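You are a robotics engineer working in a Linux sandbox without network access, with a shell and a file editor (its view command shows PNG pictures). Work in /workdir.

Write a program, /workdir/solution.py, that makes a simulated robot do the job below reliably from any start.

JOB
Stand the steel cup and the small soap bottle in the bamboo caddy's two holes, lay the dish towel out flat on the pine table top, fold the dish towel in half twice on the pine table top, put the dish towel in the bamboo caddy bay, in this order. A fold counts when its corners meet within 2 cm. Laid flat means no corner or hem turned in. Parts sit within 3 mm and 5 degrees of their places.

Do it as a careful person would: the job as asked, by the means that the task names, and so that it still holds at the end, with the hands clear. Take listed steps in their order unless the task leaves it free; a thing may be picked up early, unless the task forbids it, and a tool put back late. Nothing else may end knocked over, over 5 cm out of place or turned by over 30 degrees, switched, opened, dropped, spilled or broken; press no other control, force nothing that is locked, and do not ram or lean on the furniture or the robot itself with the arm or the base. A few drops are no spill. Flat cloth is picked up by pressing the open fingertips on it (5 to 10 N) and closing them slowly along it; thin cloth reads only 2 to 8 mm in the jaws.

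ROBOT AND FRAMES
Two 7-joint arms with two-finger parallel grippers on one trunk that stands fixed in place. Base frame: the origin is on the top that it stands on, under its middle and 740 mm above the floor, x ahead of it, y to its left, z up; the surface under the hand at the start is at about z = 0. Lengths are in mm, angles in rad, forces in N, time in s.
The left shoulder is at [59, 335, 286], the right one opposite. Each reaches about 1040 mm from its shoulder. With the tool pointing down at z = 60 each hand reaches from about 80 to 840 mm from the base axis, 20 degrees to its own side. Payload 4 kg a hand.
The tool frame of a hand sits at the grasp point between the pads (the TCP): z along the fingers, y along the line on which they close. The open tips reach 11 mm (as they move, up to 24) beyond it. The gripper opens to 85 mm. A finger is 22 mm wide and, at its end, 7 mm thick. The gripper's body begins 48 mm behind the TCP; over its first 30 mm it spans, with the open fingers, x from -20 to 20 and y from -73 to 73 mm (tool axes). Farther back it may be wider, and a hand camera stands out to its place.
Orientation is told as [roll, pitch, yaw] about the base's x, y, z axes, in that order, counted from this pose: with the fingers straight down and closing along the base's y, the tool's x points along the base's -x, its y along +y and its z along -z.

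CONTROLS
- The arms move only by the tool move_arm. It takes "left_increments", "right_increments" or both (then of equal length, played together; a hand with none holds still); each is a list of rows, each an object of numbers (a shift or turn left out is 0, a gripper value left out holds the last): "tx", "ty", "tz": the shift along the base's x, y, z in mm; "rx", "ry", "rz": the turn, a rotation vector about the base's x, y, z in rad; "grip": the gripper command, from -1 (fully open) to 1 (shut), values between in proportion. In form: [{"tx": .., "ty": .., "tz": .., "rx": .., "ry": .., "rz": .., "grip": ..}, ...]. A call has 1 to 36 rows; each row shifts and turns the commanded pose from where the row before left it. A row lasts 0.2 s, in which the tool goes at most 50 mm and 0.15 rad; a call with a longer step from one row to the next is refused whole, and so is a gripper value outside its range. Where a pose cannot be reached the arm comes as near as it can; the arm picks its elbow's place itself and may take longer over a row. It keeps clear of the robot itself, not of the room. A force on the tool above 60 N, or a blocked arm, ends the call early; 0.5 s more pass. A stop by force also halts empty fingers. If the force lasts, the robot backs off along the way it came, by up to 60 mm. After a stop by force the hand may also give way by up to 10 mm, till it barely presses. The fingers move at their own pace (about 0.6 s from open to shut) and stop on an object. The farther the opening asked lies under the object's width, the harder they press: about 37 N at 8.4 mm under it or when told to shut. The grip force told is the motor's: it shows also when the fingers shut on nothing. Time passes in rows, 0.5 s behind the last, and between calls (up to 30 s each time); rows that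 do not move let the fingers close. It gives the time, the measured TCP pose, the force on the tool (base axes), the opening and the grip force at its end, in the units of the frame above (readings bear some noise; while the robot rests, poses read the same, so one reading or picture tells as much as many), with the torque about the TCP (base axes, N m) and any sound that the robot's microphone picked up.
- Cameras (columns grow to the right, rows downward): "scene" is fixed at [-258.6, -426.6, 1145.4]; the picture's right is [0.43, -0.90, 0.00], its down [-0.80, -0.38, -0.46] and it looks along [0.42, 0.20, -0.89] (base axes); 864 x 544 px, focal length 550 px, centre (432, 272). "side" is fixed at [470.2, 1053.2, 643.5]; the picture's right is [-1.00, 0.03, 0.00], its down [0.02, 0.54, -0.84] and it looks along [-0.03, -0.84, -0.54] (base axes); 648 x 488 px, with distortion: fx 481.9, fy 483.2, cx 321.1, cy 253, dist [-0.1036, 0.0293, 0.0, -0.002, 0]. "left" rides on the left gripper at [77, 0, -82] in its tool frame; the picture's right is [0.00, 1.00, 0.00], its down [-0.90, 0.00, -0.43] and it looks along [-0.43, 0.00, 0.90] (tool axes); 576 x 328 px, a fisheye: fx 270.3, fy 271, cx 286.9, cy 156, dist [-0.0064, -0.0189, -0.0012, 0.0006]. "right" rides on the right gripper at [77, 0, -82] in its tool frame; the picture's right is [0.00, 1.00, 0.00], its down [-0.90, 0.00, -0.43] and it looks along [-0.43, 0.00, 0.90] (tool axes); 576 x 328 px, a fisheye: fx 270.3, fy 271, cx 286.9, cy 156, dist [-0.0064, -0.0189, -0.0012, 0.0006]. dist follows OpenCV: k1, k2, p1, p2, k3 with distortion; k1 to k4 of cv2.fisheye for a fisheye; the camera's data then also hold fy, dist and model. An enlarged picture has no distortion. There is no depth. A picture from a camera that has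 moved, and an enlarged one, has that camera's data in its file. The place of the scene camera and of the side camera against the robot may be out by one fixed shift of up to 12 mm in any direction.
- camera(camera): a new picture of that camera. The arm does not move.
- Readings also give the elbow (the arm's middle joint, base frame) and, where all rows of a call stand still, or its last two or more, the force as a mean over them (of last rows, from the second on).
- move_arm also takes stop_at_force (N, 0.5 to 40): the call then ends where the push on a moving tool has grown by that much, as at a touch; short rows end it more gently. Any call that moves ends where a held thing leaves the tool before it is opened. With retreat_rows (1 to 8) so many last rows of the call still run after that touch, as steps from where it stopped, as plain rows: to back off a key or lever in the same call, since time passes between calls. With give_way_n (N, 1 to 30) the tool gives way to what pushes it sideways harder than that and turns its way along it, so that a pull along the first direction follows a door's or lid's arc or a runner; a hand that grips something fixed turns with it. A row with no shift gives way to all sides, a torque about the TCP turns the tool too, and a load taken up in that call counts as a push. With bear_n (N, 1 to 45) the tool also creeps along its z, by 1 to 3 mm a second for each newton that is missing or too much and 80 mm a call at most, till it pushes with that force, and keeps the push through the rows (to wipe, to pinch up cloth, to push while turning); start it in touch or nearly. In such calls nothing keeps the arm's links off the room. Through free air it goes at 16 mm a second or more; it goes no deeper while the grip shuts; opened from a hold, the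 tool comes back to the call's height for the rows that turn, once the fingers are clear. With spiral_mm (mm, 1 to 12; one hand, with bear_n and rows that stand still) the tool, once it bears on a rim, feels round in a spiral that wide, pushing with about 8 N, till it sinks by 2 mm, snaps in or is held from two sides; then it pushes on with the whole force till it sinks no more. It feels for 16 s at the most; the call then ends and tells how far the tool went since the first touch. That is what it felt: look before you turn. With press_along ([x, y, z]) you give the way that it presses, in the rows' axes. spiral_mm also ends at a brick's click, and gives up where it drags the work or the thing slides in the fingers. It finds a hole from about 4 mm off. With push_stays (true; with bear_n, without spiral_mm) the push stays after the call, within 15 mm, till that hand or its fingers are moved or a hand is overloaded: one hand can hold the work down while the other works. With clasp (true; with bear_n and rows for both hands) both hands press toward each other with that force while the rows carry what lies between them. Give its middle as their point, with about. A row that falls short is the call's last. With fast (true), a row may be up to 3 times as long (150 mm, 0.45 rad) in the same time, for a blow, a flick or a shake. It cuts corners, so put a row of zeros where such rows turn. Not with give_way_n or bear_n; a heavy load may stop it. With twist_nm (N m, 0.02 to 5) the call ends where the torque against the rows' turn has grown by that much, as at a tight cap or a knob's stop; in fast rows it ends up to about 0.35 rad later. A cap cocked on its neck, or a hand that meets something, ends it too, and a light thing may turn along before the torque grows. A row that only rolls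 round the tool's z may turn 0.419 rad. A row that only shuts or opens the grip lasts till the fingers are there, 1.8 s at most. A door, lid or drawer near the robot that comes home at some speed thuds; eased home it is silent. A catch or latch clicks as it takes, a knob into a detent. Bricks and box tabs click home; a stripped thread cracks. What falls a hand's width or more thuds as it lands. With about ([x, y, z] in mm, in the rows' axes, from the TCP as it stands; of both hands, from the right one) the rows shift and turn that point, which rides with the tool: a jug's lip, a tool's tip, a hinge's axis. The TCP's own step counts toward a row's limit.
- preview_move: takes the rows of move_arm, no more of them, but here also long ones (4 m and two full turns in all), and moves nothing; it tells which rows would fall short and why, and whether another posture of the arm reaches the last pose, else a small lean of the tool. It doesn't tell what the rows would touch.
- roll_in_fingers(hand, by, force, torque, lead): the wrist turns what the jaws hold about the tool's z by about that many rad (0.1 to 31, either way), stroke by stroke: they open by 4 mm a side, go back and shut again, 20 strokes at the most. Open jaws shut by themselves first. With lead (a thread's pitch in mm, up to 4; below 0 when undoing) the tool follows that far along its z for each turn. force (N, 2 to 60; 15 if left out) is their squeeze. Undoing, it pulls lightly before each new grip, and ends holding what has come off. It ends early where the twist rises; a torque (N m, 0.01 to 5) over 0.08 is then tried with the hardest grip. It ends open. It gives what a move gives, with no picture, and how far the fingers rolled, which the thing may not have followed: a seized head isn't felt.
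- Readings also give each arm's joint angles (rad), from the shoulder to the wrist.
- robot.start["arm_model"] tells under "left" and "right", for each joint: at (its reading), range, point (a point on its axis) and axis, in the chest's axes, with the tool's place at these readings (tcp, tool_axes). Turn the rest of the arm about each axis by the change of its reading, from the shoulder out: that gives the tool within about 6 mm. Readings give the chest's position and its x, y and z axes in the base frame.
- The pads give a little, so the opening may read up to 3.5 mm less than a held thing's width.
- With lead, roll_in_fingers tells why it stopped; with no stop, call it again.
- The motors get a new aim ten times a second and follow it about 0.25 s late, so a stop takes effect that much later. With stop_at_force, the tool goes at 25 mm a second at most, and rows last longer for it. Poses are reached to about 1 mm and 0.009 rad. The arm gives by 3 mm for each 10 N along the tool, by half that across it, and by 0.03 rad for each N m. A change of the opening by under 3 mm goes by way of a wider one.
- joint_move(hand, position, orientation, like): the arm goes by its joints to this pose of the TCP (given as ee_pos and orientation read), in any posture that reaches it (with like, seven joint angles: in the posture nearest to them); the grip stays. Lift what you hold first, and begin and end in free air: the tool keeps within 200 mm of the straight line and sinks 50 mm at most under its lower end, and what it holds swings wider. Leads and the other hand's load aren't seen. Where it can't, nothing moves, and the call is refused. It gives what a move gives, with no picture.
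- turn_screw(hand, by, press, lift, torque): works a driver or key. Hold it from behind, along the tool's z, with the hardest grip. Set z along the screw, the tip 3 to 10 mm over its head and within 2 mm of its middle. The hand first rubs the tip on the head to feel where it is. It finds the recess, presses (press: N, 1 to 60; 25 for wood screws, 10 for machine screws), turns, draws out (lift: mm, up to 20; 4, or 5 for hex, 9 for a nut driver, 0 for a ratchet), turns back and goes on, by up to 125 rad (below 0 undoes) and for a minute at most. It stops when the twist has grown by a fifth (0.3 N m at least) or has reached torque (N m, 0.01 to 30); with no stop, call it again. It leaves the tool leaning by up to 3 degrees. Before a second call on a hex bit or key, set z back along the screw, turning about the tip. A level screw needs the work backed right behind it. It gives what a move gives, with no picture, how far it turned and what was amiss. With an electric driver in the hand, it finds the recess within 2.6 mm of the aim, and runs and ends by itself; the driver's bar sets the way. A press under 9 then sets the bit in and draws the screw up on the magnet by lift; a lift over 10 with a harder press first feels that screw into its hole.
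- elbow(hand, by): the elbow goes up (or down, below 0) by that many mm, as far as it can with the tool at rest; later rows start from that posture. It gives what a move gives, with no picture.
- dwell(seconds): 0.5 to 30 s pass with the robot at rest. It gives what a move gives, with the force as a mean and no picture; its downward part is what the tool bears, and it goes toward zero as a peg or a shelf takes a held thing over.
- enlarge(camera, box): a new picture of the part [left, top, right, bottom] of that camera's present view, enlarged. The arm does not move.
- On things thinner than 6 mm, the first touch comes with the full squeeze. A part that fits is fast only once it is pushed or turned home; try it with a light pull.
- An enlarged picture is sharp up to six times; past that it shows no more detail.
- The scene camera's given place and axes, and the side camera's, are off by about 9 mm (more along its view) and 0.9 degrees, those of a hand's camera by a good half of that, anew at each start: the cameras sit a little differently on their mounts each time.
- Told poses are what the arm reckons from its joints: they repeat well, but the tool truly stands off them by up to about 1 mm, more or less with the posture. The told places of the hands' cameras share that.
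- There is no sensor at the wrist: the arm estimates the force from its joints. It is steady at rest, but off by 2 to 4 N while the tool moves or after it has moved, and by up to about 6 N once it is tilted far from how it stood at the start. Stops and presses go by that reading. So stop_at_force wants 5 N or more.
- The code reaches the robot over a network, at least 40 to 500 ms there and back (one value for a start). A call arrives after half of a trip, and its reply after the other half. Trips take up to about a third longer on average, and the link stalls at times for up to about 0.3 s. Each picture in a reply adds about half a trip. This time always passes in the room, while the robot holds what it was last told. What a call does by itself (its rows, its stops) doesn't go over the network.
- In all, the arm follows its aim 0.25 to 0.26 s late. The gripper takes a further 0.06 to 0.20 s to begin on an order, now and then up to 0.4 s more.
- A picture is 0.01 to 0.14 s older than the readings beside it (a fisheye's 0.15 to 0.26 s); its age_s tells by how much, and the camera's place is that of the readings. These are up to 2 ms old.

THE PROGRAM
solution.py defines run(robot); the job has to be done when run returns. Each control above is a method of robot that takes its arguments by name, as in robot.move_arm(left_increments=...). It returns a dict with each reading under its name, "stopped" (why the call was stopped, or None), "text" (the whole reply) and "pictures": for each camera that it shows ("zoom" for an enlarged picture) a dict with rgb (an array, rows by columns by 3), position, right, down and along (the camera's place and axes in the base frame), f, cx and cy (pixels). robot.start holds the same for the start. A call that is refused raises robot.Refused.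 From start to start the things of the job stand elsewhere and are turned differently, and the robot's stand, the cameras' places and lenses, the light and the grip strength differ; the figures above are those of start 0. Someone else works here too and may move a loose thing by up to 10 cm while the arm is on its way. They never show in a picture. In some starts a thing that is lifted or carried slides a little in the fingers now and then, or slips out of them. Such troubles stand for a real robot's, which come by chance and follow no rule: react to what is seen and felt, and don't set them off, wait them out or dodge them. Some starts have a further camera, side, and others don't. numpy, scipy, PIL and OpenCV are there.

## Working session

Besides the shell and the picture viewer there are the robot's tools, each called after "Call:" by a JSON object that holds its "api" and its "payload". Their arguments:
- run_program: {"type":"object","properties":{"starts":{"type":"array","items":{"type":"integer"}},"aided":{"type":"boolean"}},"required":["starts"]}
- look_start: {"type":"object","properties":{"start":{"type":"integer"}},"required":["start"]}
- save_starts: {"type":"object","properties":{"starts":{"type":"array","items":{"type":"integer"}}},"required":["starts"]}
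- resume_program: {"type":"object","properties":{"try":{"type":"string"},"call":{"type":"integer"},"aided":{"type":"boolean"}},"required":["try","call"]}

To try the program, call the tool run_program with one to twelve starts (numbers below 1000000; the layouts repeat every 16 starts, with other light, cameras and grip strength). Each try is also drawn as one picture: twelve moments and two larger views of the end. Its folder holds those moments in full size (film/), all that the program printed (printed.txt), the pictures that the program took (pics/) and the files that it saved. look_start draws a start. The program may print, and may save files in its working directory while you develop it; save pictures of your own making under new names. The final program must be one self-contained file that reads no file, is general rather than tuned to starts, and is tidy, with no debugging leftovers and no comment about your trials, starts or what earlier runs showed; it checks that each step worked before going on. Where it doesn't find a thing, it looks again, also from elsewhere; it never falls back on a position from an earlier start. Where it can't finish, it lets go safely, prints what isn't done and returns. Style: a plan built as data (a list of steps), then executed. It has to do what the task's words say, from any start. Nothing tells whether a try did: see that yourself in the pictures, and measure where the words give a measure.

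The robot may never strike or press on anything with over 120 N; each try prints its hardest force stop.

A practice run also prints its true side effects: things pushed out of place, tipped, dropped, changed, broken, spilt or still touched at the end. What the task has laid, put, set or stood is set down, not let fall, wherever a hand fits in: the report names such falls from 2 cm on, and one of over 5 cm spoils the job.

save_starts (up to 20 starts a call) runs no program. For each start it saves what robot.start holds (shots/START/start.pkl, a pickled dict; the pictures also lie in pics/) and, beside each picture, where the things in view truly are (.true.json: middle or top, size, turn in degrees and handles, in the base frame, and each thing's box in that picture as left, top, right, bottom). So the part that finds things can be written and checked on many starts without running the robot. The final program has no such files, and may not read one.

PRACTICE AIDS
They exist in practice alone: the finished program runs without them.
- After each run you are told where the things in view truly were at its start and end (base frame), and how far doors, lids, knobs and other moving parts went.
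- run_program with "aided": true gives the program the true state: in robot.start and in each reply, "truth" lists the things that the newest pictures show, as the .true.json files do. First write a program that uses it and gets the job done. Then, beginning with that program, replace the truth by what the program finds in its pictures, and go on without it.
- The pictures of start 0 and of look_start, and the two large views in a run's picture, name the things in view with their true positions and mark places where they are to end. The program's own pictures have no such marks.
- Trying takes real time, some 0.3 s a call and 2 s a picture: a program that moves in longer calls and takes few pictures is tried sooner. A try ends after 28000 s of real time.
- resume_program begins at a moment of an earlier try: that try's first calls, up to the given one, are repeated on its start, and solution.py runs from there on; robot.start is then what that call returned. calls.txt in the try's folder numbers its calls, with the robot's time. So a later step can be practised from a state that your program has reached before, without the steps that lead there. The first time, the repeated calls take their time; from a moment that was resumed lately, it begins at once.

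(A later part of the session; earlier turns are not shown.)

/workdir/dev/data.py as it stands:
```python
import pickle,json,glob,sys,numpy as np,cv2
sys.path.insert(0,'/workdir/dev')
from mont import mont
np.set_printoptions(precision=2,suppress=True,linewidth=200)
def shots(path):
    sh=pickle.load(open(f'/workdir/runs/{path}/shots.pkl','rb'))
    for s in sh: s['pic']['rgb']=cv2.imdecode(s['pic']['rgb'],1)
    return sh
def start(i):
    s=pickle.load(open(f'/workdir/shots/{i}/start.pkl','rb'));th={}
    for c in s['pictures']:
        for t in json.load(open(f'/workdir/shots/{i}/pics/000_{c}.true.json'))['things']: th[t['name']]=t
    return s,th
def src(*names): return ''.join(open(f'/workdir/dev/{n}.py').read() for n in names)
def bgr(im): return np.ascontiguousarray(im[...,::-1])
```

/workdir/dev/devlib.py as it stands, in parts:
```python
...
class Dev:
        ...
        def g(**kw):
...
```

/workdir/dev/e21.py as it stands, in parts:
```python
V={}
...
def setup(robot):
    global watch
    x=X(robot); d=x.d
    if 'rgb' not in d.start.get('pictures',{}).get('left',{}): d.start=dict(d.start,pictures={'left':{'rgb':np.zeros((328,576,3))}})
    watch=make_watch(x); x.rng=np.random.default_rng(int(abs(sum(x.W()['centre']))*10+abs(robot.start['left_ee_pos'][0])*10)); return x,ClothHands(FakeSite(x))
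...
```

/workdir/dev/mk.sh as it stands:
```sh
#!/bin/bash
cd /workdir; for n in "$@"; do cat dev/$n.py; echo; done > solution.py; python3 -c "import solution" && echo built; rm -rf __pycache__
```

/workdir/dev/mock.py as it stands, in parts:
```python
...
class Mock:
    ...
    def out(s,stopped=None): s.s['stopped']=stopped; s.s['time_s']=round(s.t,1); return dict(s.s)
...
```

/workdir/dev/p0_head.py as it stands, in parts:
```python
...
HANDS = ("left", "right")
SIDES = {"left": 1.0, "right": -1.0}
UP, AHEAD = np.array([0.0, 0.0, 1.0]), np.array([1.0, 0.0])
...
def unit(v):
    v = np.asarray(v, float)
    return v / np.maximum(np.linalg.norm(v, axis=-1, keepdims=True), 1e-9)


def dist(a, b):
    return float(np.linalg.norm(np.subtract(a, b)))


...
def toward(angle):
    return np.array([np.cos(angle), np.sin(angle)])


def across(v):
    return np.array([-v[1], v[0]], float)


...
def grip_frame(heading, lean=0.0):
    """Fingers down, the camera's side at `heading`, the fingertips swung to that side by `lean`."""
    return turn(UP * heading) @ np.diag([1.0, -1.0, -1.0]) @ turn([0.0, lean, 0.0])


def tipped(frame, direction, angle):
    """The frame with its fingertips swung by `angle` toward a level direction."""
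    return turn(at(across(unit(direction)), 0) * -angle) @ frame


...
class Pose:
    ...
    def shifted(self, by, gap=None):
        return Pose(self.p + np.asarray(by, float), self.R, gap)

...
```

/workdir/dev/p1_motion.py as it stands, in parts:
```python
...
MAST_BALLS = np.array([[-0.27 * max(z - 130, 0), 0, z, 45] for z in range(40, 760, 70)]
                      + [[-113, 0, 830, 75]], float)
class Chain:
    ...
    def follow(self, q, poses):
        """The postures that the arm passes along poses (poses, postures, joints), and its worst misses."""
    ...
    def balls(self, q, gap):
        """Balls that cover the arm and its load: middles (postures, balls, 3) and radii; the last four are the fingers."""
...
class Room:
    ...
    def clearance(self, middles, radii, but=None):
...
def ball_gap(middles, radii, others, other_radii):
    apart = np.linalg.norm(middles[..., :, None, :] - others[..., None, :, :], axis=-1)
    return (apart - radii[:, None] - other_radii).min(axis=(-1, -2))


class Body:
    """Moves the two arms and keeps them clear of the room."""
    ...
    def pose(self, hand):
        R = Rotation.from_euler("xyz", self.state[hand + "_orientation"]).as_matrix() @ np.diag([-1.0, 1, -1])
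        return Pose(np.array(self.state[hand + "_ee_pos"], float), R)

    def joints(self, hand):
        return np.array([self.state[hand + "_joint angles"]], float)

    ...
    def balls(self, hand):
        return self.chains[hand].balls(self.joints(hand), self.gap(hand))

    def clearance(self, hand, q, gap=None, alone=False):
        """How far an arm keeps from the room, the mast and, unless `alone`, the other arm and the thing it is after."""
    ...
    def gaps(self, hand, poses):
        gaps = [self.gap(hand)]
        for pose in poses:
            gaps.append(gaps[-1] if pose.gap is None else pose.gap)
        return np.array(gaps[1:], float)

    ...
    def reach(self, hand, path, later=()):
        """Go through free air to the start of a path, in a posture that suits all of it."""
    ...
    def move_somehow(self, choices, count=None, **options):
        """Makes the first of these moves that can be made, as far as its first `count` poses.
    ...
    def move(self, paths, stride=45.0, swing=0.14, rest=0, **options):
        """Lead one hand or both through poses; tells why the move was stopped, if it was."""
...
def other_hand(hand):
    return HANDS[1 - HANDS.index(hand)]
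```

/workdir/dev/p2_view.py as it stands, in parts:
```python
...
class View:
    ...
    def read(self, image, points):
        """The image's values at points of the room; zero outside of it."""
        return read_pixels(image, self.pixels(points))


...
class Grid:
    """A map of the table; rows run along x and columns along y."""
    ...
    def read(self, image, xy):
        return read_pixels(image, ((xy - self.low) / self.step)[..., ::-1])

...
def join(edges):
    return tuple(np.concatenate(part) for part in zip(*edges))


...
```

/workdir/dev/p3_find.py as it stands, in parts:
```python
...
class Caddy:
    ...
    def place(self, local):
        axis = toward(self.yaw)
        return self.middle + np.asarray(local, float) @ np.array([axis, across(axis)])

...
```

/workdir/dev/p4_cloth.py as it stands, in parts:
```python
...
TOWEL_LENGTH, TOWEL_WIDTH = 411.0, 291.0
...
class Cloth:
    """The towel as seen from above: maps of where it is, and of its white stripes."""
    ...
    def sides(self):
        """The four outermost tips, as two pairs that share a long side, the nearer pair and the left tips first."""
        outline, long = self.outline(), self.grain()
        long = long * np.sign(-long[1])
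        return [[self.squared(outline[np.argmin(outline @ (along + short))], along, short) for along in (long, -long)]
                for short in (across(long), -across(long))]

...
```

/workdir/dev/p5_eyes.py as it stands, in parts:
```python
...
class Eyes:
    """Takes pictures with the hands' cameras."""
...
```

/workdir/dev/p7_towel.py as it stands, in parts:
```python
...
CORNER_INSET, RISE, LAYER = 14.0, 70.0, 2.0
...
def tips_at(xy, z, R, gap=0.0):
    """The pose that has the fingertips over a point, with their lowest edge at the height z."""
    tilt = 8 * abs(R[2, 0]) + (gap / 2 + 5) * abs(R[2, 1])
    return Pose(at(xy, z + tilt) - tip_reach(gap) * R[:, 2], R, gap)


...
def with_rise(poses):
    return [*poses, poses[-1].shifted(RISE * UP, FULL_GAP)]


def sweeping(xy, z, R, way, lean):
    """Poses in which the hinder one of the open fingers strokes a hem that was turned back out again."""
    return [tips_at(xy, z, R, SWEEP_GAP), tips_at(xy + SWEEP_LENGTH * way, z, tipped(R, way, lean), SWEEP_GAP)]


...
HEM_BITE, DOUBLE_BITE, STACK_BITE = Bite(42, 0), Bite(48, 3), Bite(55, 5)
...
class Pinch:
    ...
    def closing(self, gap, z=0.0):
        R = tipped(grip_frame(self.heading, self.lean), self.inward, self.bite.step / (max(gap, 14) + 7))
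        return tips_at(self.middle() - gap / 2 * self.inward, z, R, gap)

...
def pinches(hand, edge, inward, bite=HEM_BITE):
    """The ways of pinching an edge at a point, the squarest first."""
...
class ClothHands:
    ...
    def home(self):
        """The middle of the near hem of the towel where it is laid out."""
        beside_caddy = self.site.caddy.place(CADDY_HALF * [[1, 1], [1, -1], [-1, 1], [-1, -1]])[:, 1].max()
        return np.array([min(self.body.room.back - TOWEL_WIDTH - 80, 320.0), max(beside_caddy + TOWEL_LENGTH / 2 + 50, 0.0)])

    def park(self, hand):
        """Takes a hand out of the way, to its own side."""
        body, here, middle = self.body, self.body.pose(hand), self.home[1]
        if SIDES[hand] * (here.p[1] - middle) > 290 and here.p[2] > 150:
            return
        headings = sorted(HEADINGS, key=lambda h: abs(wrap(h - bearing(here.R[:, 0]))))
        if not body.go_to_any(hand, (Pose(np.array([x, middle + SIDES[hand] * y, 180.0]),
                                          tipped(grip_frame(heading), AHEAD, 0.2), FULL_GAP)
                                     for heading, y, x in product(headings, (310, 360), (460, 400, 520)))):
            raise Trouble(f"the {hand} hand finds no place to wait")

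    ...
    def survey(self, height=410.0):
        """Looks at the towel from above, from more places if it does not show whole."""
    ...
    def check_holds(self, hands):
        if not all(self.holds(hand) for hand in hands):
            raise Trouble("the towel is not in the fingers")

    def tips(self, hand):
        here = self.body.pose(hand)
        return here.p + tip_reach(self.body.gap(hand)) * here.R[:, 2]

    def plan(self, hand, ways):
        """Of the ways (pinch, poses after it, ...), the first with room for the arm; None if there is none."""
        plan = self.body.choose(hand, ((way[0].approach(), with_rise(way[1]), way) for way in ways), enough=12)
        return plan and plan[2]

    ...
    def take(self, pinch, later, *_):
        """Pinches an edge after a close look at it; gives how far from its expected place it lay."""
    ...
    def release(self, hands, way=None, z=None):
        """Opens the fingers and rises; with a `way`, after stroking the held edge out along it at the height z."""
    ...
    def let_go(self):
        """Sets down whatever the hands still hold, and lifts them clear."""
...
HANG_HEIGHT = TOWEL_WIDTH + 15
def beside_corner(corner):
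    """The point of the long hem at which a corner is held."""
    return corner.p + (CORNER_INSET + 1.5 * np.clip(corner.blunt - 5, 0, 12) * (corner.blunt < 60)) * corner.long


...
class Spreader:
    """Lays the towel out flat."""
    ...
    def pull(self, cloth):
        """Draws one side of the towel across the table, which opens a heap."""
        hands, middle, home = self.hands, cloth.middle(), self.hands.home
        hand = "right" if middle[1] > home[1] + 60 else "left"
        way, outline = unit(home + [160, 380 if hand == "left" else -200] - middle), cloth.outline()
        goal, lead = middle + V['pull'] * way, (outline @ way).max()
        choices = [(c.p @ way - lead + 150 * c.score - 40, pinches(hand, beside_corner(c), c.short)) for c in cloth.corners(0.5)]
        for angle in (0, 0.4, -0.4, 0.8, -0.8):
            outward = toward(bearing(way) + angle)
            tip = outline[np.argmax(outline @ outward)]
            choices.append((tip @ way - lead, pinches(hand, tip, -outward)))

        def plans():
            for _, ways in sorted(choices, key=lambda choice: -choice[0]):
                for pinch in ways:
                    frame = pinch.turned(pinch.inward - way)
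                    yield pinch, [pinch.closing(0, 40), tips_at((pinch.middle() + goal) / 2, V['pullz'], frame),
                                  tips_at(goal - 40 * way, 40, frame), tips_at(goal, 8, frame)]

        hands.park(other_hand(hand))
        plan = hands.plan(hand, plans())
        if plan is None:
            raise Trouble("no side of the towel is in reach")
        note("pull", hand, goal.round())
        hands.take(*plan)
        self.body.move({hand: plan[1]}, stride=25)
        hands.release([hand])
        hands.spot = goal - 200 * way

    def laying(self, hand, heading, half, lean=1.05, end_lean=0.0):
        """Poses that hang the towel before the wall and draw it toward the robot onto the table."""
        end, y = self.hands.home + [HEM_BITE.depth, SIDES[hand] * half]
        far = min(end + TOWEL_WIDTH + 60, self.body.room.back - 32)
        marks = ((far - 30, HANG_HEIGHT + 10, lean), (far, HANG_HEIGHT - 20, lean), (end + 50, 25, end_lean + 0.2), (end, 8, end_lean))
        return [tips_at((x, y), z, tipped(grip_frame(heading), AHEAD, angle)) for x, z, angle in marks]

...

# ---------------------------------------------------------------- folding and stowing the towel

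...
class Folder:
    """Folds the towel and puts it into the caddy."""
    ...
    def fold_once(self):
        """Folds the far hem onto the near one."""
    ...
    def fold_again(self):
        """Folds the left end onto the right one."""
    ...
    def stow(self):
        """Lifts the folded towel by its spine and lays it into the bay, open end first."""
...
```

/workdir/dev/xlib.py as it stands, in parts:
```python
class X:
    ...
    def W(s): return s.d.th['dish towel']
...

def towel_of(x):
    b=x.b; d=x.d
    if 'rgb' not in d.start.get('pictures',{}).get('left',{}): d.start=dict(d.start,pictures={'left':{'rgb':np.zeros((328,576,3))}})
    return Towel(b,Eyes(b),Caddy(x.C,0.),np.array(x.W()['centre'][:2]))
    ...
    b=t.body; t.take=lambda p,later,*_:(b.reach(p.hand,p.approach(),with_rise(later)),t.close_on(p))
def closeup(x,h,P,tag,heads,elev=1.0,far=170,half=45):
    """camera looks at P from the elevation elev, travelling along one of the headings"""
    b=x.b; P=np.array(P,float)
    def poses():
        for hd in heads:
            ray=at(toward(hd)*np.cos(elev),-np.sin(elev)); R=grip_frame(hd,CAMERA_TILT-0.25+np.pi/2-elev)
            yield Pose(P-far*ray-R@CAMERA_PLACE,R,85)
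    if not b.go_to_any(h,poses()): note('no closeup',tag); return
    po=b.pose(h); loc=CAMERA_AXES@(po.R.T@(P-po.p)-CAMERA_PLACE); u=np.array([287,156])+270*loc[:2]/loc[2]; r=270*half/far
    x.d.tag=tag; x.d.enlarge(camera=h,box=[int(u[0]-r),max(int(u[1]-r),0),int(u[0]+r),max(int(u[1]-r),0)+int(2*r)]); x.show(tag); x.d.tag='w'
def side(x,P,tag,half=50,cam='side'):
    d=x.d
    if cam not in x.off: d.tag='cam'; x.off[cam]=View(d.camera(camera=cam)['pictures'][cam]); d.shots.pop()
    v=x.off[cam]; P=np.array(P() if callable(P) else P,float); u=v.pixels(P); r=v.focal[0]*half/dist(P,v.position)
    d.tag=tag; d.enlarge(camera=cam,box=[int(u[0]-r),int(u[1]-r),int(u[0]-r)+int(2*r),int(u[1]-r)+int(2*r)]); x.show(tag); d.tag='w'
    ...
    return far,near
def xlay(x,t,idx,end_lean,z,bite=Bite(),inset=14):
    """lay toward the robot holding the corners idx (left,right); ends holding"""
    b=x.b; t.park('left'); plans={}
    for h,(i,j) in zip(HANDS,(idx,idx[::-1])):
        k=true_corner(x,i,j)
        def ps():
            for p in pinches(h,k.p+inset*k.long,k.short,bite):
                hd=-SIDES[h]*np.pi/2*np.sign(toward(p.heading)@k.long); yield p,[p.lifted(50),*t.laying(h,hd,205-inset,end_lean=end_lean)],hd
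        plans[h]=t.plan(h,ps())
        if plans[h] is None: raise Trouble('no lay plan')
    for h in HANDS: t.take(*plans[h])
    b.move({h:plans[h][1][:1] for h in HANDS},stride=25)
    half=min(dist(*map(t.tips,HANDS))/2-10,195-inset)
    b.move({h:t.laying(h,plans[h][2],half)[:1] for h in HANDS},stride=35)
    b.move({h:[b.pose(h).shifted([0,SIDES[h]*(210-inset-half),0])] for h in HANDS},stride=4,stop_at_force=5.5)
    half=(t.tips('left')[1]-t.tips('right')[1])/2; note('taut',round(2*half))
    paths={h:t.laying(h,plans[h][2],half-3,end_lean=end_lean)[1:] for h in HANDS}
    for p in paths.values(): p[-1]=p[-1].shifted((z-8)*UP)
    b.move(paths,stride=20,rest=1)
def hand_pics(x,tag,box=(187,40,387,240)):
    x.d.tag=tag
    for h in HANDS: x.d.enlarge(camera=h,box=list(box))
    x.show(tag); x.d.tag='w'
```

```bash
cd /workdir; python3 - <<'E'
s=open('dev/xlib.py').read()
s=s[:s.index("def xlay(")]+s[s.index("def hand_pics("):]
s=s[:s.index("def towel_of(")]+s[s.index("def closeup("):]
open('dev/xlib.py','w').write(s)
E
cat > dev/b.sh <<'E'
#!/bin/bash
cd /workdir; dev/mk.sh p0_head p1_motion p2_view p3_find p4_cloth p5_eyes p6_vessel p7_towel devlib xlib "$@"
E
chmod +x dev/b.sh; dev/b.sh e21
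cat > tmp/m7.py <<'E'
exec(open('/workdir/dev/mock.py').read())
import time
ST={}
def fake(self,views,room,z=2.):
    self.grid=g=Grid((60,room.right),(room.back+12,room.right+1260),1.5); off=g.xy-ST['mid']; u=off@toward(ST['a']); v=off@across(toward(ST['a']))
    self.mask=(abs(u)<ST['L']/2)&(abs(v)<ST['W']/2); self.area=self.mask.sum()*2.25; self.cover=self.mask.astype(np.float32); self.seen=np.ones_like(self.cover)
    self.white=(self.cover*(abs((v+ST['W']/2-21+29.5)%59-29.5)<7)).astype(np.float32)
Cloth.__init__=fake; Eyes.picture=lambda s,h:None
def note(*a):
    if VERB: print('  ',*a)
VERB=len(sys.argv)>2
_snag=Body.snag
for i in eval(sys.argv[1]):
    m=Mock(i); x,hands=setup(m); watch=lambda *a:None
    V.update(rounds=8,pull=360,pullz=120,sweep=2,brush=1.5,inset2=60,stow=50,stowz=8); home=hands.home; S=Spreader(hands); F=Folder(hands); heap=np.array(x.W()['centre'][:2]); out=[]
    def st(mid,a,L,W): ST.update(mid=np.array(mid,float),a=a,L=L,W=W); hands.spot=ST['mid']; return hands.survey()
    def lay(k,*a): s=st(*a).sides(); assert S.lay(s[k],s[1-k]),'no plan'
    flat=(home+[145,0],np.pi/2,411,291)
    def brush():
        for s in st(*flat).sides():
            for c in s:
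                n=len(x.d.log); w=unit(c.long+c.short); hands.brush(c.p+66*w,c.p-20*w,1.5); assert len(x.d.log)>n+2,'no brush'
    steps=dict(pull=lambda:S.pull(st(heap,0.3,200,130)),lay1=lambda:lay(0,heap+[0,-150],np.pi/2+.45,350,240),lay2=lambda:lay(1,*flat),brush=brush,
        f1=lambda:(st(*flat),F.fold_once()),f2=lambda:(st(home+[73,0],np.pi/2,411,146),F.fold_again()),stow=lambda:(st(home+[73,-103],np.pi/2,206,146),F.stow()))
    for k,f in steps.items():
        t0,c0=m.t,time.process_time()
        try: f(); out.append(f'{k} {m.t-t0:.0f}/{time.process_time()-c0:.0f}')
        except (Trouble,AssertionError) as e:
            out.append(f'{k} FAIL {e}')
            try: hands.let_go()
            except Trouble as e: out.append(f'letgo {e}')
    print(i,home,heap,' | '.join(out),flush=True)
E
cd tmp; python3 m7.py '[0,1,4,7,9,12,14]'
```

```text
built
0 [320.   13.5] [457. 392.] pull 44/1 | lay1 54/1 | lay2 59/1 | brush 77/1 | f1 58/1 | f2 40/1 | stow 44/1
1 [320.   0.] [516. 309.] pull 37/0 | lay1 54/1 | lay2 73/1 | brush 63/1 | f1 55/1 | f2 33/1 | stow 49/1
4 [317.  113.5] [361. 504.] pull 29/1 | lay1 65/1 | lay2 FAIL the arms have no room to go on | letgo the left arm would touch something near [626. 309.  76.] | brush 57/1 | f1 56/1 | f2 44/1 | stow 36/0
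7 [267.   13.5] [340. 351.] pull 44/1 | lay1 52/1 | lay2 FAIL the arms have no room to go on | brush 100/2 | f1 110/5 | f2 47/1 | stow 50/5
9 [317.   0.] [354. 263.] pull 49/1 | lay1 84/1 | lay2 72/1 | brush 87/1 | f1 73/1 | f2 47/1 | stow 39/0
12 [320.  113.5] [541. 448.] pull FAIL the arms would meet | letgo the arms would meet | lay1 61/1 | lay2 56/1 | brush 64/1 | f1 50/1 | f2 40/0 | stow 45/1
14 [320.   63.5] [415. 440.] pull 27/0 | lay1 51/1 | lay2 64/1 | brush 62/1 | f1 50/1 | f2 40/0 | stow 48/1
```

```bash
cd /workdir/tmp; cat >> m7.py <<'E'
E
sed -i 's/^_snag=Body.snag/_snag=Body.snag\ndef snag(s,h,p):\n    r=_snag(s,h,p)\n    if r and VERB: print("     snag",r,p[0].p.round(),p[-1].p.round(),p[-1].R[:,2].round(1))\n    return r\nBody.snag=snag/' m7.py; python3 m7.py '[4,7]' v | cut -c1-200 | awk '!s[$0]++' | head -90
```

```text
   pull right [430. 151.]
   take right [285. 413.] 2.2 0.55 [0. 0.]
   gap 2.0
   lay near
   take left [184. 447.] -1.5 0.3 [0. 0.]
   take right [323. 157.] -1.1 0 [0. 0.]
   taut 392
   lay far
   take left [606. 304.] -1.6 0 [0. 0.]
   take right [606. -77.] -1.6 0 [0. 0.]
     snag the right arm would touch something near [359. -79.  68.] [605. -83. 333.] [359. -79. 102.] [ 0.  0. -1.]
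     snag the right arm would touch something near [359. -79.  32.] [605. -83. 333.] [359. -79. 102.] [ 0.  0. -1.]
     snag the right arm would touch something near [363. -79.  68.] [605. -83. 333.] [363. -79. 103.] [-0.1  0.  -1. ]
     snag the right arm would touch something near [363. -79. 103.] [605. -83. 333.] [363. -79. 103.] [-0.1  0.  -1. ]
     snag the right arm would touch something near [366. -79. 103.] [605. -83. 333.] [366. -79. 103.] [-0.3  0.  -1. ]
     snag the right arm would touch something near [439. -79.  81.] [605. -83. 333.] [366. -79. 103.] [-0.3  0.  -1. ]
     snag the right arm would touch something near [397. -83.  32.] [605. -83. 333.] [397. -83.  32.] [-0.  0. -1.]
     snag the right arm would touch something near [401. -83.  59.] [605. -83. 333.] [376. -83.  25.] [ 0.9  0.  -0.5]
     snag the right arm would touch something near [502. -83.  70.] [605. -83. 333.] [487. -83.  32.] [-0.  0. -1.]
     snag the right arm would touch something near [466. -83.  25.] [605. -83. 333.] [466. -83.  25.] [ 0.9  0.  -0.5]
     snag the right arm would touch something near [617. -83. 161.] [605. -83. 333.] [626. -83.  32.] [-0.  0. -1.]
     snag the left arm would touch something near [626. 309.  76.] [626. 309.  32.] [626. 309. 120.] [ 0. -0. -1.]
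   take left [606. 304.] 1.6 0 [0. 0.]
   take right [378. 318.] -3.1 -0.25 [0. 0.]
   take right [390. 113.] 0.0 0 [0. 0.]
4 [317.  113.5] [361. 504.] pull 29/1 | lay1 65/1 | lay2 FAIL the arms have no room to go on | letgo the left arm would touch something near [626. 309.  76.] | brush 57/1 | f1 56/1 | f2 44/1 | stow 36
   pull right [398.  -4.]
   take right [277. 264.] 0.3 0 [0. 0.]
   take left [162. 294.] -1.1 -0.5 [0. 0.]
   take right [302.   5.] 2.0 0 [0. 0.]
   take left [556. 204.] -1.6 0 [0. 0.]
   take right [ 557. -177.] -1.6 0 [0. 0.]
     snag the left arm would touch something near [253. 184. 329.] [514. 205.  74.] [555. 184. 333.] [ 0.9  0.  -0.5]
     snag the left arm would touch something near [253. 184. 329.] [514. 205.  74.] [558. 184. 336.] [ 0.8  0.  -0.7]
     snag the left arm would touch something near [253. 184. 329.] [514. 205.  74.] [553. 184. 330.] [ 0.9  0.  -0.4]
     snag the left arm would touch something near [305. 188. 267.] [514. 205.  74.] [555. 184. 333.] [ 0.9  0.  -0.5]
     snag the left arm would touch something near [305. 188. 267.] [514. 205.  74.] [558. 184. 336.] [ 0.8  0.  -0.7]
     snag the left arm would touch something near [305. 188. 267.] [514. 205.  74.] [553. 184. 330.] [ 0.9  0.  -0.4]
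     snag the left arm would touch something near [330. 184. 329.] [514. 205.  74.] [555. 184. 333.] [ 0.9  0.  -0.5]
     snag the left arm would touch something near [330. 184. 329.] [514. 205.  74.] [558. 184. 336.] [ 0.8  0.  -0.7]
     snag the left arm would touch something near [330. 184. 329.] [514. 205.  74.] [553. 184. 330.] [ 0.9  0.  -0.4]
     snag the left arm would touch something near [362. 184. 324.] [514. 205.  74.] [555. 184. 333.] [ 0.9  0.  -0.5]
     snag the left arm would touch something near [362. 184. 325.] [514. 205.  74.] [558. 184. 336.] [ 0.8  0.  -0.7]
     snag the left arm would touch something near [400. 184. 325.] [514. 205.  74.] [553. 184. 330.] [ 0.9  0.  -0.4]
     snag the right arm would touch something near [ 309. -180.   32.] [ 555. -183.  333.] [ 309. -180.  102.] [ 0.  0. -1.]
     snag the right arm would touch something near [ 313. -180.   33.] [ 555. -183.  333.] [ 313. -180.  103.] [-0.1  0.  -1. ]
     snag the right arm would touch something near [ 316. -180.   68.] [ 555. -183.  333.] [ 316. -180.  103.] [-0.3  0.  -1. ]
     snag the right arm would touch something near [ 347. -183.   32.] [ 555. -183.  333.] [ 347. -183.   32.] [-0. -0. -1.]
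     snag the right arm would touch something near [ 326. -183.   25.] [ 555. -183.  333.] [ 326. -183.   25.] [ 0.9 -0.  -0.5]
     snag the right arm would touch something near [ 452. -183.   70.] [ 555. -183.  333.] [ 437. -183.   32.] [-0. -0. -1.]
   take left [556. 204.] 1.6 0 [0. 0.]
   take right [328. 218.] -0.0 0.25 [0. 0.]
     snag the right arm would touch something near [ 327. -198.  108.] [ 327. -136.   39.] [ 327. -198.  108.] [-0.  -0.3 -1. ]
   take right [340.  13.] -0.3 0.55 [0. 0.]
7 [267.   13.5] [340. 351.] pull 44/1 | lay1 52/1 | lay2 FAIL the arms have no room to go on | brush 100/2 | f1 110/5 | f2 47/1 | stow 50/5
```

```bash
cd /workdir/tmp; python3 - <<'E'
s=open('m7.py').read()
s=s.replace('''    if r and VERB: print("     snag",r,p[0].p.round(),p[-1].p.round(),p[-1].R[:,2].round(1))''','''    if r and VERB:
        ch=s.chains[h]; tr=ch.follow(s.joints(h),p)[0][:,0]; mid,rad=ch.balls(tr,s.gaps(h,p)); fr=np.array([[s.room.clearance(np.repeat(m[None,j:j+1],5,1),rad[[j]*5],s.target)[0] for j in range(len(rad)-4)] for m in mid]); a,b=np.unravel_index(fr.argmin(),fr.shape)
        print("     snag",r,p[-1].R[:,2].round(1),'ball',b,mid[a,b].round(),fr.min().round(),'mast',ball_gap(mid,rad,MAST_BALLS[:,:3],MAST_BALLS[:,3]).min().round(),tr[a].round(1))''')
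open('m7.py','w').write(s)
E
python3 m7.py '[4,7]' v | cut -c1-220 | awk '!s[$0]++' | grep -E 'snag|FAIL' | head -40
```

```text
     snag the right arm would touch something near [359. -79.  68.] [ 0.  0. -1.] ball 3 [ 254. -215.  641.] -10.0 mast 120.0 [ 0.6  0.6 -0.2  2.   0.2  0.6 -2.4]
     snag the right arm would touch something near [359. -79.  32.] [ 0.  0. -1.] ball 3 [ 266. -186.  623.] -6.0 mast 120.0 [ 0.6  0.6 -0.1  2.   0.1  0.5 -2.4]
     snag the right arm would touch something near [359. -79.  68.] [ 0.  0. -1.] ball 3 [ 267. -230.  638.] -16.0 mast 68.0 [ 0.5  0.6 -0.3  2.   0.3  0.6 -2.6]
     snag the right arm would touch something near [363. -79.  68.] [-0.1  0.  -1. ] ball 3 [ 283. -221.  625.] -18.0 mast 120.0 [ 0.5  0.6 -0.2  1.9  0.   0.8 -2.3]
     snag the right arm would touch something near [363. -79.  68.] [-0.1  0.  -1. ] ball 3 [ 274. -209.  627.] -14.0 mast 120.0 [ 0.5  0.6 -0.1  1.9 -0.   0.8 -2.2]
     snag the right arm would touch something near [363. -79. 103.] [-0.1  0.  -1. ] ball 3 [ 277. -251.  637.] -23.0 mast 68.0 [ 0.4  0.6 -0.4  1.9  0.1  0.9 -2.3]
     snag the right arm would touch something near [366. -79. 103.] [-0.3  0.  -1. ] ball 3 [ 295. -231.  620.] -18.0 mast 120.0 [ 0.4  0.7 -0.2  1.7 -0.   1.  -2.1]
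     snag the right arm would touch something near [366. -79. 103.] [-0.3  0.  -1. ] ball 3 [ 286. -219.  622.] -17.0 mast 120.0 [ 0.5  0.6 -0.1  1.7 -0.1  1.  -2.1]
     snag the right arm would touch something near [439. -79.  81.] [-0.3  0.  -1. ] ball 3 [ 276. -222.  630.] -18.0 mast 68.0 [ 0.5  0.6 -0.2  1.8  0.2  0.7 -2.4]
     snag the right arm would touch something near [397. -83.  32.] [-0.  0. -1.] ball 3 [ 277. -183.  615.] -6.0 mast 120.0 [ 0.6  0.7 -0.   1.9  0.   0.5 -2.2]
     snag the right arm would touch something near [401. -83.  59.] [ 0.9  0.  -0.5] ball 16 [ 220. -138.   85.] 5.0 mast -76.0 [ 2.1  1.5  1.   2.5  0.  -0.4 -3.4]
     snag the right arm would touch something near [502. -83.  70.] [-0.  0. -1.] ball 3 [ 288. -197.  613.] -9.0 mast 120.0 [ 0.5  0.7 -0.   1.7  0.1  0.6 -2.2]
     snag the right arm would touch something near [466. -83.  25.] [ 0.9  0.  -0.5] ball 14 [ 391. -160.   67.] 5.0 mast -61.0 [ 1.9  1.5  1.1  2.4  0.1 -0.5 -3.3]
     snag the right arm would touch something near [617. -83. 161.] [-0.  0. -1.] ball 3 [ 263. -201.  631.] -8.0 mast 120.0 [ 0.6  0.6  0.1  1.6  0.3  0.5 -2.3]
     snag the left arm would touch something near [626. 309.  76.] [ 0. -0. -1.] ball 7 [626. 310. 342.] 8.0 mast 377.0 [-0.5  1.2 -1.2  1.4  1.1  1.3  0.8]
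4 [317.  113.5] [361. 504.] pull 29/1 | lay1 65/1 | lay2 FAIL the arms have no room to go on | letgo the left arm would touch something near [626. 309.  76.] | brush 57/1 | f1 56/1 | f2 44/1 | stow 36/0
     snag the left arm would touch something near [253. 184. 329.] [ 0.9  0.  -0.5] ball 3 [242. 445. 648.] -42.0 mast 168.0 [-0.5  0.5 -2.4  2.2  0.9  1.7 -0.6]
     snag the left arm would touch something near [253. 184. 329.] [ 0.8  0.  -0.7] ball 3 [242. 445. 648.] -42.0 mast 168.0 [-0.5  0.5 -2.4  2.2  0.9  1.7 -0.6]
     snag the left arm would touch something near [253. 184. 329.] [ 0.9  0.  -0.4] ball 3 [242. 445. 648.] -42.0 mast 168.0 [-0.5  0.5 -2.4  2.2  0.9  1.7 -0.6]
     snag the left arm would touch something near [305. 188. 267.] [ 0.9  0.  -0.5] ball 3 [250. 384. 658.] -54.0 mast 97.0 [-0.2  0.5 -2.1  2.5  1.1  1.6 -0.9]
     snag the left arm would touch something near [305. 188. 267.] [ 0.8  0.  -0.7] ball 3 [250. 384. 658.] -54.0 mast 97.0 [-0.2  0.5 -2.1  2.5  1.1  1.6 -0.9]
     snag the left arm would touch something near [305. 188. 267.] [ 0.9  0.  -0.4] ball 3 [250. 384. 658.] -54.0 mast 97.0 [-0.2  0.5 -2.1  2.5  1.1  1.6 -0.9]
     snag the left arm would touch something near [330. 184. 329.] [ 0.9  0.  -0.5] ball 3 [277. 472. 618.] -16.0 mast 227.0 [-0.5  0.7 -2.3  2.2  1.1  1.7 -0.4]
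     snag the left arm would touch something near [330. 184. 329.] [ 0.8  0.  -0.7] ball 3 [277. 472. 618.] -16.0 mast 227.0 [-0.5  0.7 -2.3  2.2  1.1  1.7 -0.4]
     snag the left arm would touch something near [330. 184. 329.] [ 0.9  0.  -0.4] ball 3 [277. 472. 618.] -16.0 mast 227.0 [-0.5  0.7 -2.3  2.2  1.1  1.7 -0.4]
     snag the left arm would touch something near [362. 184. 324.] [ 0.9  0.  -0.5] ball 3 [242. 392. 660.] -47.0 mast 135.0 [-0.3  0.5 -2.   2.5  1.3  1.7 -0.8]
     snag the left arm would touch something near [362. 184. 325.] [ 0.8  0.  -0.7] ball 3 [257. 401. 651.] -49.0 mast 135.0 [-0.3  0.5 -2.1  2.5  1.3  1.7 -0.8]
     snag the left arm would touch something near [400. 184. 325.] [ 0.9  0.  -0.4] ball 3 [257. 399. 651.] -49.0 mast 135.0 [-0.3  0.5 -1.9  2.5  1.5  1.7 -0.8]
     snag the right arm would touch something near [ 309. -180.   32.] [ 0.  0. -1.] ball 3 [ 222. -180.  644.] -23.0 mast 152.0 [ 0.8  0.5  0.3  2.4 -0.6  0.3 -1.5]
     snag the right arm would touch something near [ 309. -180.   32.] [ 0.  0. -1.] ball 3 [ 211. -161.  640.] -14.0 mast 152.0 [ 0.9  0.6  0.4  2.4 -0.8  0.3 -1.3]
     snag the right arm would touch something near [ 309. -180.   32.] [ 0.  0. -1.] ball 3 [ 228. -190.  646.] -29.0 mast 152.0 [ 0.7  0.5  0.2  2.4 -0.5  0.3 -1.6]
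     snag the right arm would touch something near [ 313. -180.   33.] [-0.1  0.  -1. ] ball 3 [ 231. -148.  624.] -16.0 mast 152.0 [ 0.8  0.6  0.5  2.2 -0.7  0.6 -1.4]
     snag the right arm would touch something near [ 313. -180.   33.] [-0.1  0.  -1. ] ball 3 [ 224. -132.  619.] -7.0 mast 152.0 [ 0.9  0.6  0.6  2.2 -0.7  0.6 -1.3]
     snag the right arm would touch something near [ 313. -180.   33.] [-0.1  0.  -1. ] ball 3 [ 237. -160.  628.] -22.0 mast 152.0 [ 0.8  0.6  0.4  2.2 -0.6  0.6 -1.4]
     snag the right arm would touch something near [ 316. -180.   68.] [-0.3  0.  -1. ] ball 3 [ 229. -136.  619.] -10.0 mast 152.0 [ 0.9  0.6  0.7  2.1 -0.6  0.9 -1.4]
     snag the right arm would touch something near [ 316. -180.   68.] [-0.3  0.  -1. ] ball 3 [ 226. -126.  614.] -5.0 mast 152.0 [ 0.9  0.7  0.7  2.1 -0.6  1.  -1.3]
     snag the right arm would touch something near [ 316. -180.   68.] [-0.3  0.  -1. ] ball 3 [ 232. -144.  622.] -14.0 mast 152.0 [ 0.9  0.6  0.6  2.1 -0.6  0.9 -1.4]
     snag the right arm would touch something near [ 347. -183.   32.] [-0. -0. -1.] ball 3 [ 220. -142.  627.] -11.0 mast 151.0 [ 0.9  0.6  0.6  2.3 -0.8  0.5 -1.2]
     snag the right arm would touch something near [ 326. -183.   25.] [ 0.9 -0.  -0.5] ball 16 [ 170. -238.   85.] 5.0 mast -62.0 [ 1.8  1.5  0.3  2.7 -0.9 -1.  -2.8]
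     snag the right arm would touch something near [ 452. -183.   70.] [-0. -0. -1.] ball 3 [ 226. -151.  629.] -17.0 mast 152.0 [ 0.9  0.6  0.6  2.1 -0.6  0.5 -1.3]
```

```bash
cd /workdir; python3 - <<'E'
s=open('dev/p7_towel.py').read()
a,b=s.index("    def laying(self"),s.index("# ---------------------------------------------------------------- folding")
s=s[:a]+'''    def laying(self, hand, heading, half, leans):
        """Poses that hang the towel before the wall, draw it toward the robot onto the table and sweep its hem out."""
        end, y = self.hands.home + [HEM_BITE.depth, SIDES[hand] * half]
        far, (high, low, last) = min(end + TOWEL_WIDTH + 60, self.body.room.back - 32), leans
        marks = ((far - 30, HANG_HEIGHT + 10, high), (far, HANG_HEIGHT - 20, high), (end + 50, 25, low + 0.2), (end, 8, low))
        poses = [tips_at((x, y), z, tipped(grip_frame(heading), AHEAD, angle)) for x, z, angle in marks]
        return poses + sweeping(np.array([end, y]), LAYER, poses[-1].R, -AHEAD, last)

    def lifting(self, hand, heading, half, over):
        """The pose in which the hanging towel leaves the table over this place."""
        return tips_at(over + [0, SIDES[hand] * half], HANG_HEIGHT, tipped(grip_frame(heading), AHEAD, 0.9))

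    def plan_lay(self, hand, corner, half, over):
        """A pinch at a corner, the poses after it and the heading at which to hold the hem; None if out of reach."""
        def plans():
            for pinch in pinches(hand, beside_corner(corner), corner.short):
                heading = -SIDES[hand] * np.pi / 2 * np.sign(toward(pinch.heading) @ corner.long)
                for leans in ((1.05, 0.0, 0.0), (1.05, -0.15, 0.2)):
                    yield pinch, [pinch.closing(0, 50), self.lifting(hand, heading, half, over),
                                  *self.laying(hand, heading, 191, leans)], heading

        return self.hands.plan(hand, plans())

    def lay(self, side, other_side):
        """Lifts the towel by two tips, draws the hem between them taut and lays it down; False if they are out of reach."""
        hands, body = self.hands, self.body
        if side[0].p[1] - side[1].p[1] < 150:
            return False
        hands.park("left")
        half, at_wall = min(dist(*map(beside_corner, side)) / 2 - 15, 170), np.array([body.room.back - 70, hands.home[1]])
        trailing = np.minimum((other_side[0].p + other_side[1].p) / 2, [at_wall[0], np.inf])
        for share in (0.9, 0.6, 0.3, 0.0):
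            over = at_wall + share * (trailing - at_wall)
            plans = {hand: self.plan_lay(hand, corner, half, over) for hand, corner in zip(HANDS, side)}
            if all(plans.values()):
                break
        else:
            return False
        turned_over = (side[0].short + side[1].short)[0] < 0
        note("lay", "far" if turned_over else "near", share)
        for hand in HANDS:
            hands.take(*plans[hand])

        def ways(hand, half, first, before=()):
            for low, last, high in product((0.0, -0.15, -0.3), (0.0, 0.2), (1.05, 0.85, 1.2)):
                yield with_rise([*before, *self.laying(hand, plans[hand][2], half, (high, low, last))[first:]])

        body.move_somehow(({hand: ways(hand, half, 0, plans[hand][1][:lifts]) for hand in HANDS} for lifts in (2, 1)),
                          -6, stride=30)
        body.move({hand: [body.pose(hand).shifted([0, SIDES[hand] * (196 - half), 0])] for hand in HANDS},
                  stride=4, stop_at_force=5.5)
        half = (hands.tips("left")[1] - hands.tips("right")[1]) / 2
        note("taut", round(2 * half))
        hands.check_holds(HANDS)
        body.move_somehow([{hand: ways(hand, half - 3, 1) for hand in HANDS}], -3, stride=20)
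        hands.release(HANDS, -AHEAD if turned_over else None, V['sweep'])
        hands.spot = hands.home + [TOWEL_WIDTH / 2, 0]
        return True


'''+s[b:]
s=s.replace('''    def park(self, hand):
        """Takes a hand out of the way, to its own side."""
        body, here, middle = self.body, self.body.pose(hand), self.home[1]
''','''    def park(self, hand, farther=0.0):
        """Takes a hand out of the way, to its own side."""
        body, here, middle = self.body, self.body.pose(hand), self.home[1] + SIDES[hand] * farther
''').replace("        hands.park(other_hand(hand))\n        plan = hands.plan(hand, plans())","        hands.park(other_hand(hand), 170 * (hand == \"right\"))\n        plan = hands.plan(hand, plans())")
open('dev/p7_towel.py','w').write(s)
E
dev/b.sh e21; cd tmp;  python3 m7.py '[0,1,4,7,9,11,12,14]' v | grep -E '^[0-9]|   lay' | cut -c1-250
```

```text
built
   lay near 0.9
   lay far 0.9
0 [320.   13.5] [457. 392.] pull 50/1 | lay1 60/1 | lay2 60/1 | brush 58/1 | f1 55/1 | f2 40/1 | stow 44/1
   lay near 0.9
   lay far 0.9
1 [320.   0.] [516. 309.] pull 39/0 | lay1 53/1 | lay2 64/1 | brush 52/0 | f1 62/1 | f2 39/1 | stow 49/1
   lay near 0.9
   lay far 0.6
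4 [317.  113.5] [361. 504.] pull 29/1 | lay1 68/3 | lay2 73/6 | brush 65/1 | f1 59/1 | f2 44/1 | stow 36/0
   lay near 0.9
   lay far 0.3
7 [267.   13.5] [340. 351.] pull 44/1 | lay1 FAIL the right hand has no room at [306.  38. 115.] | lay2 76/19 | brush 81/2 | f1 106/4 | f2 47/1 | stow 50/5
   lay near 0.9
   lay far 0.9
9 [317.   0.] [354. 263.] pull 49/1 | lay1 80/2 | lay2 83/2 | brush 99/1 | f1 69/1 | f2 47/1 | stow 39/1
   lay near 0.9
   lay far 0.9
11 [317.   0.] [374. 259.] pull 49/1 | lay1 52/2 | lay2 80/2 | brush 95/1 | f1 77/1 | f2 51/1 | stow 43/1
   lay near 0.9
   lay far 0.6
12 [320.  113.5] [541. 448.] pull 31/1 | lay1 53/1 | lay2 51/6 | brush 64/1 | f1 50/1 | f2 40/0 | stow 45/1
   lay near 0.9
   lay far 0.9
14 [320.   63.5] [415. 440.] pull 27/0 | lay1 50/1 | lay2 55/3 | brush 52/1 | f1 50/1 | f2 40/0 | stow 48/1
```

```bash
cd /workdir; python3 - <<'E'
s=open('dev/p7_towel.py').read()
s=s.replace('''        for hand in HANDS:
            hands.take(*plans[hand])

        def ways''','''        hands.take(*plans["left"])
        plans["right"] = self.plan_lay("right", side[1], half, over) or plans["right"]
        hands.take(*plans["right"])

        def ways''')
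open('dev/p7_towel.py','w').write(s)
E
dev/b.sh e21
```

```text
built
```

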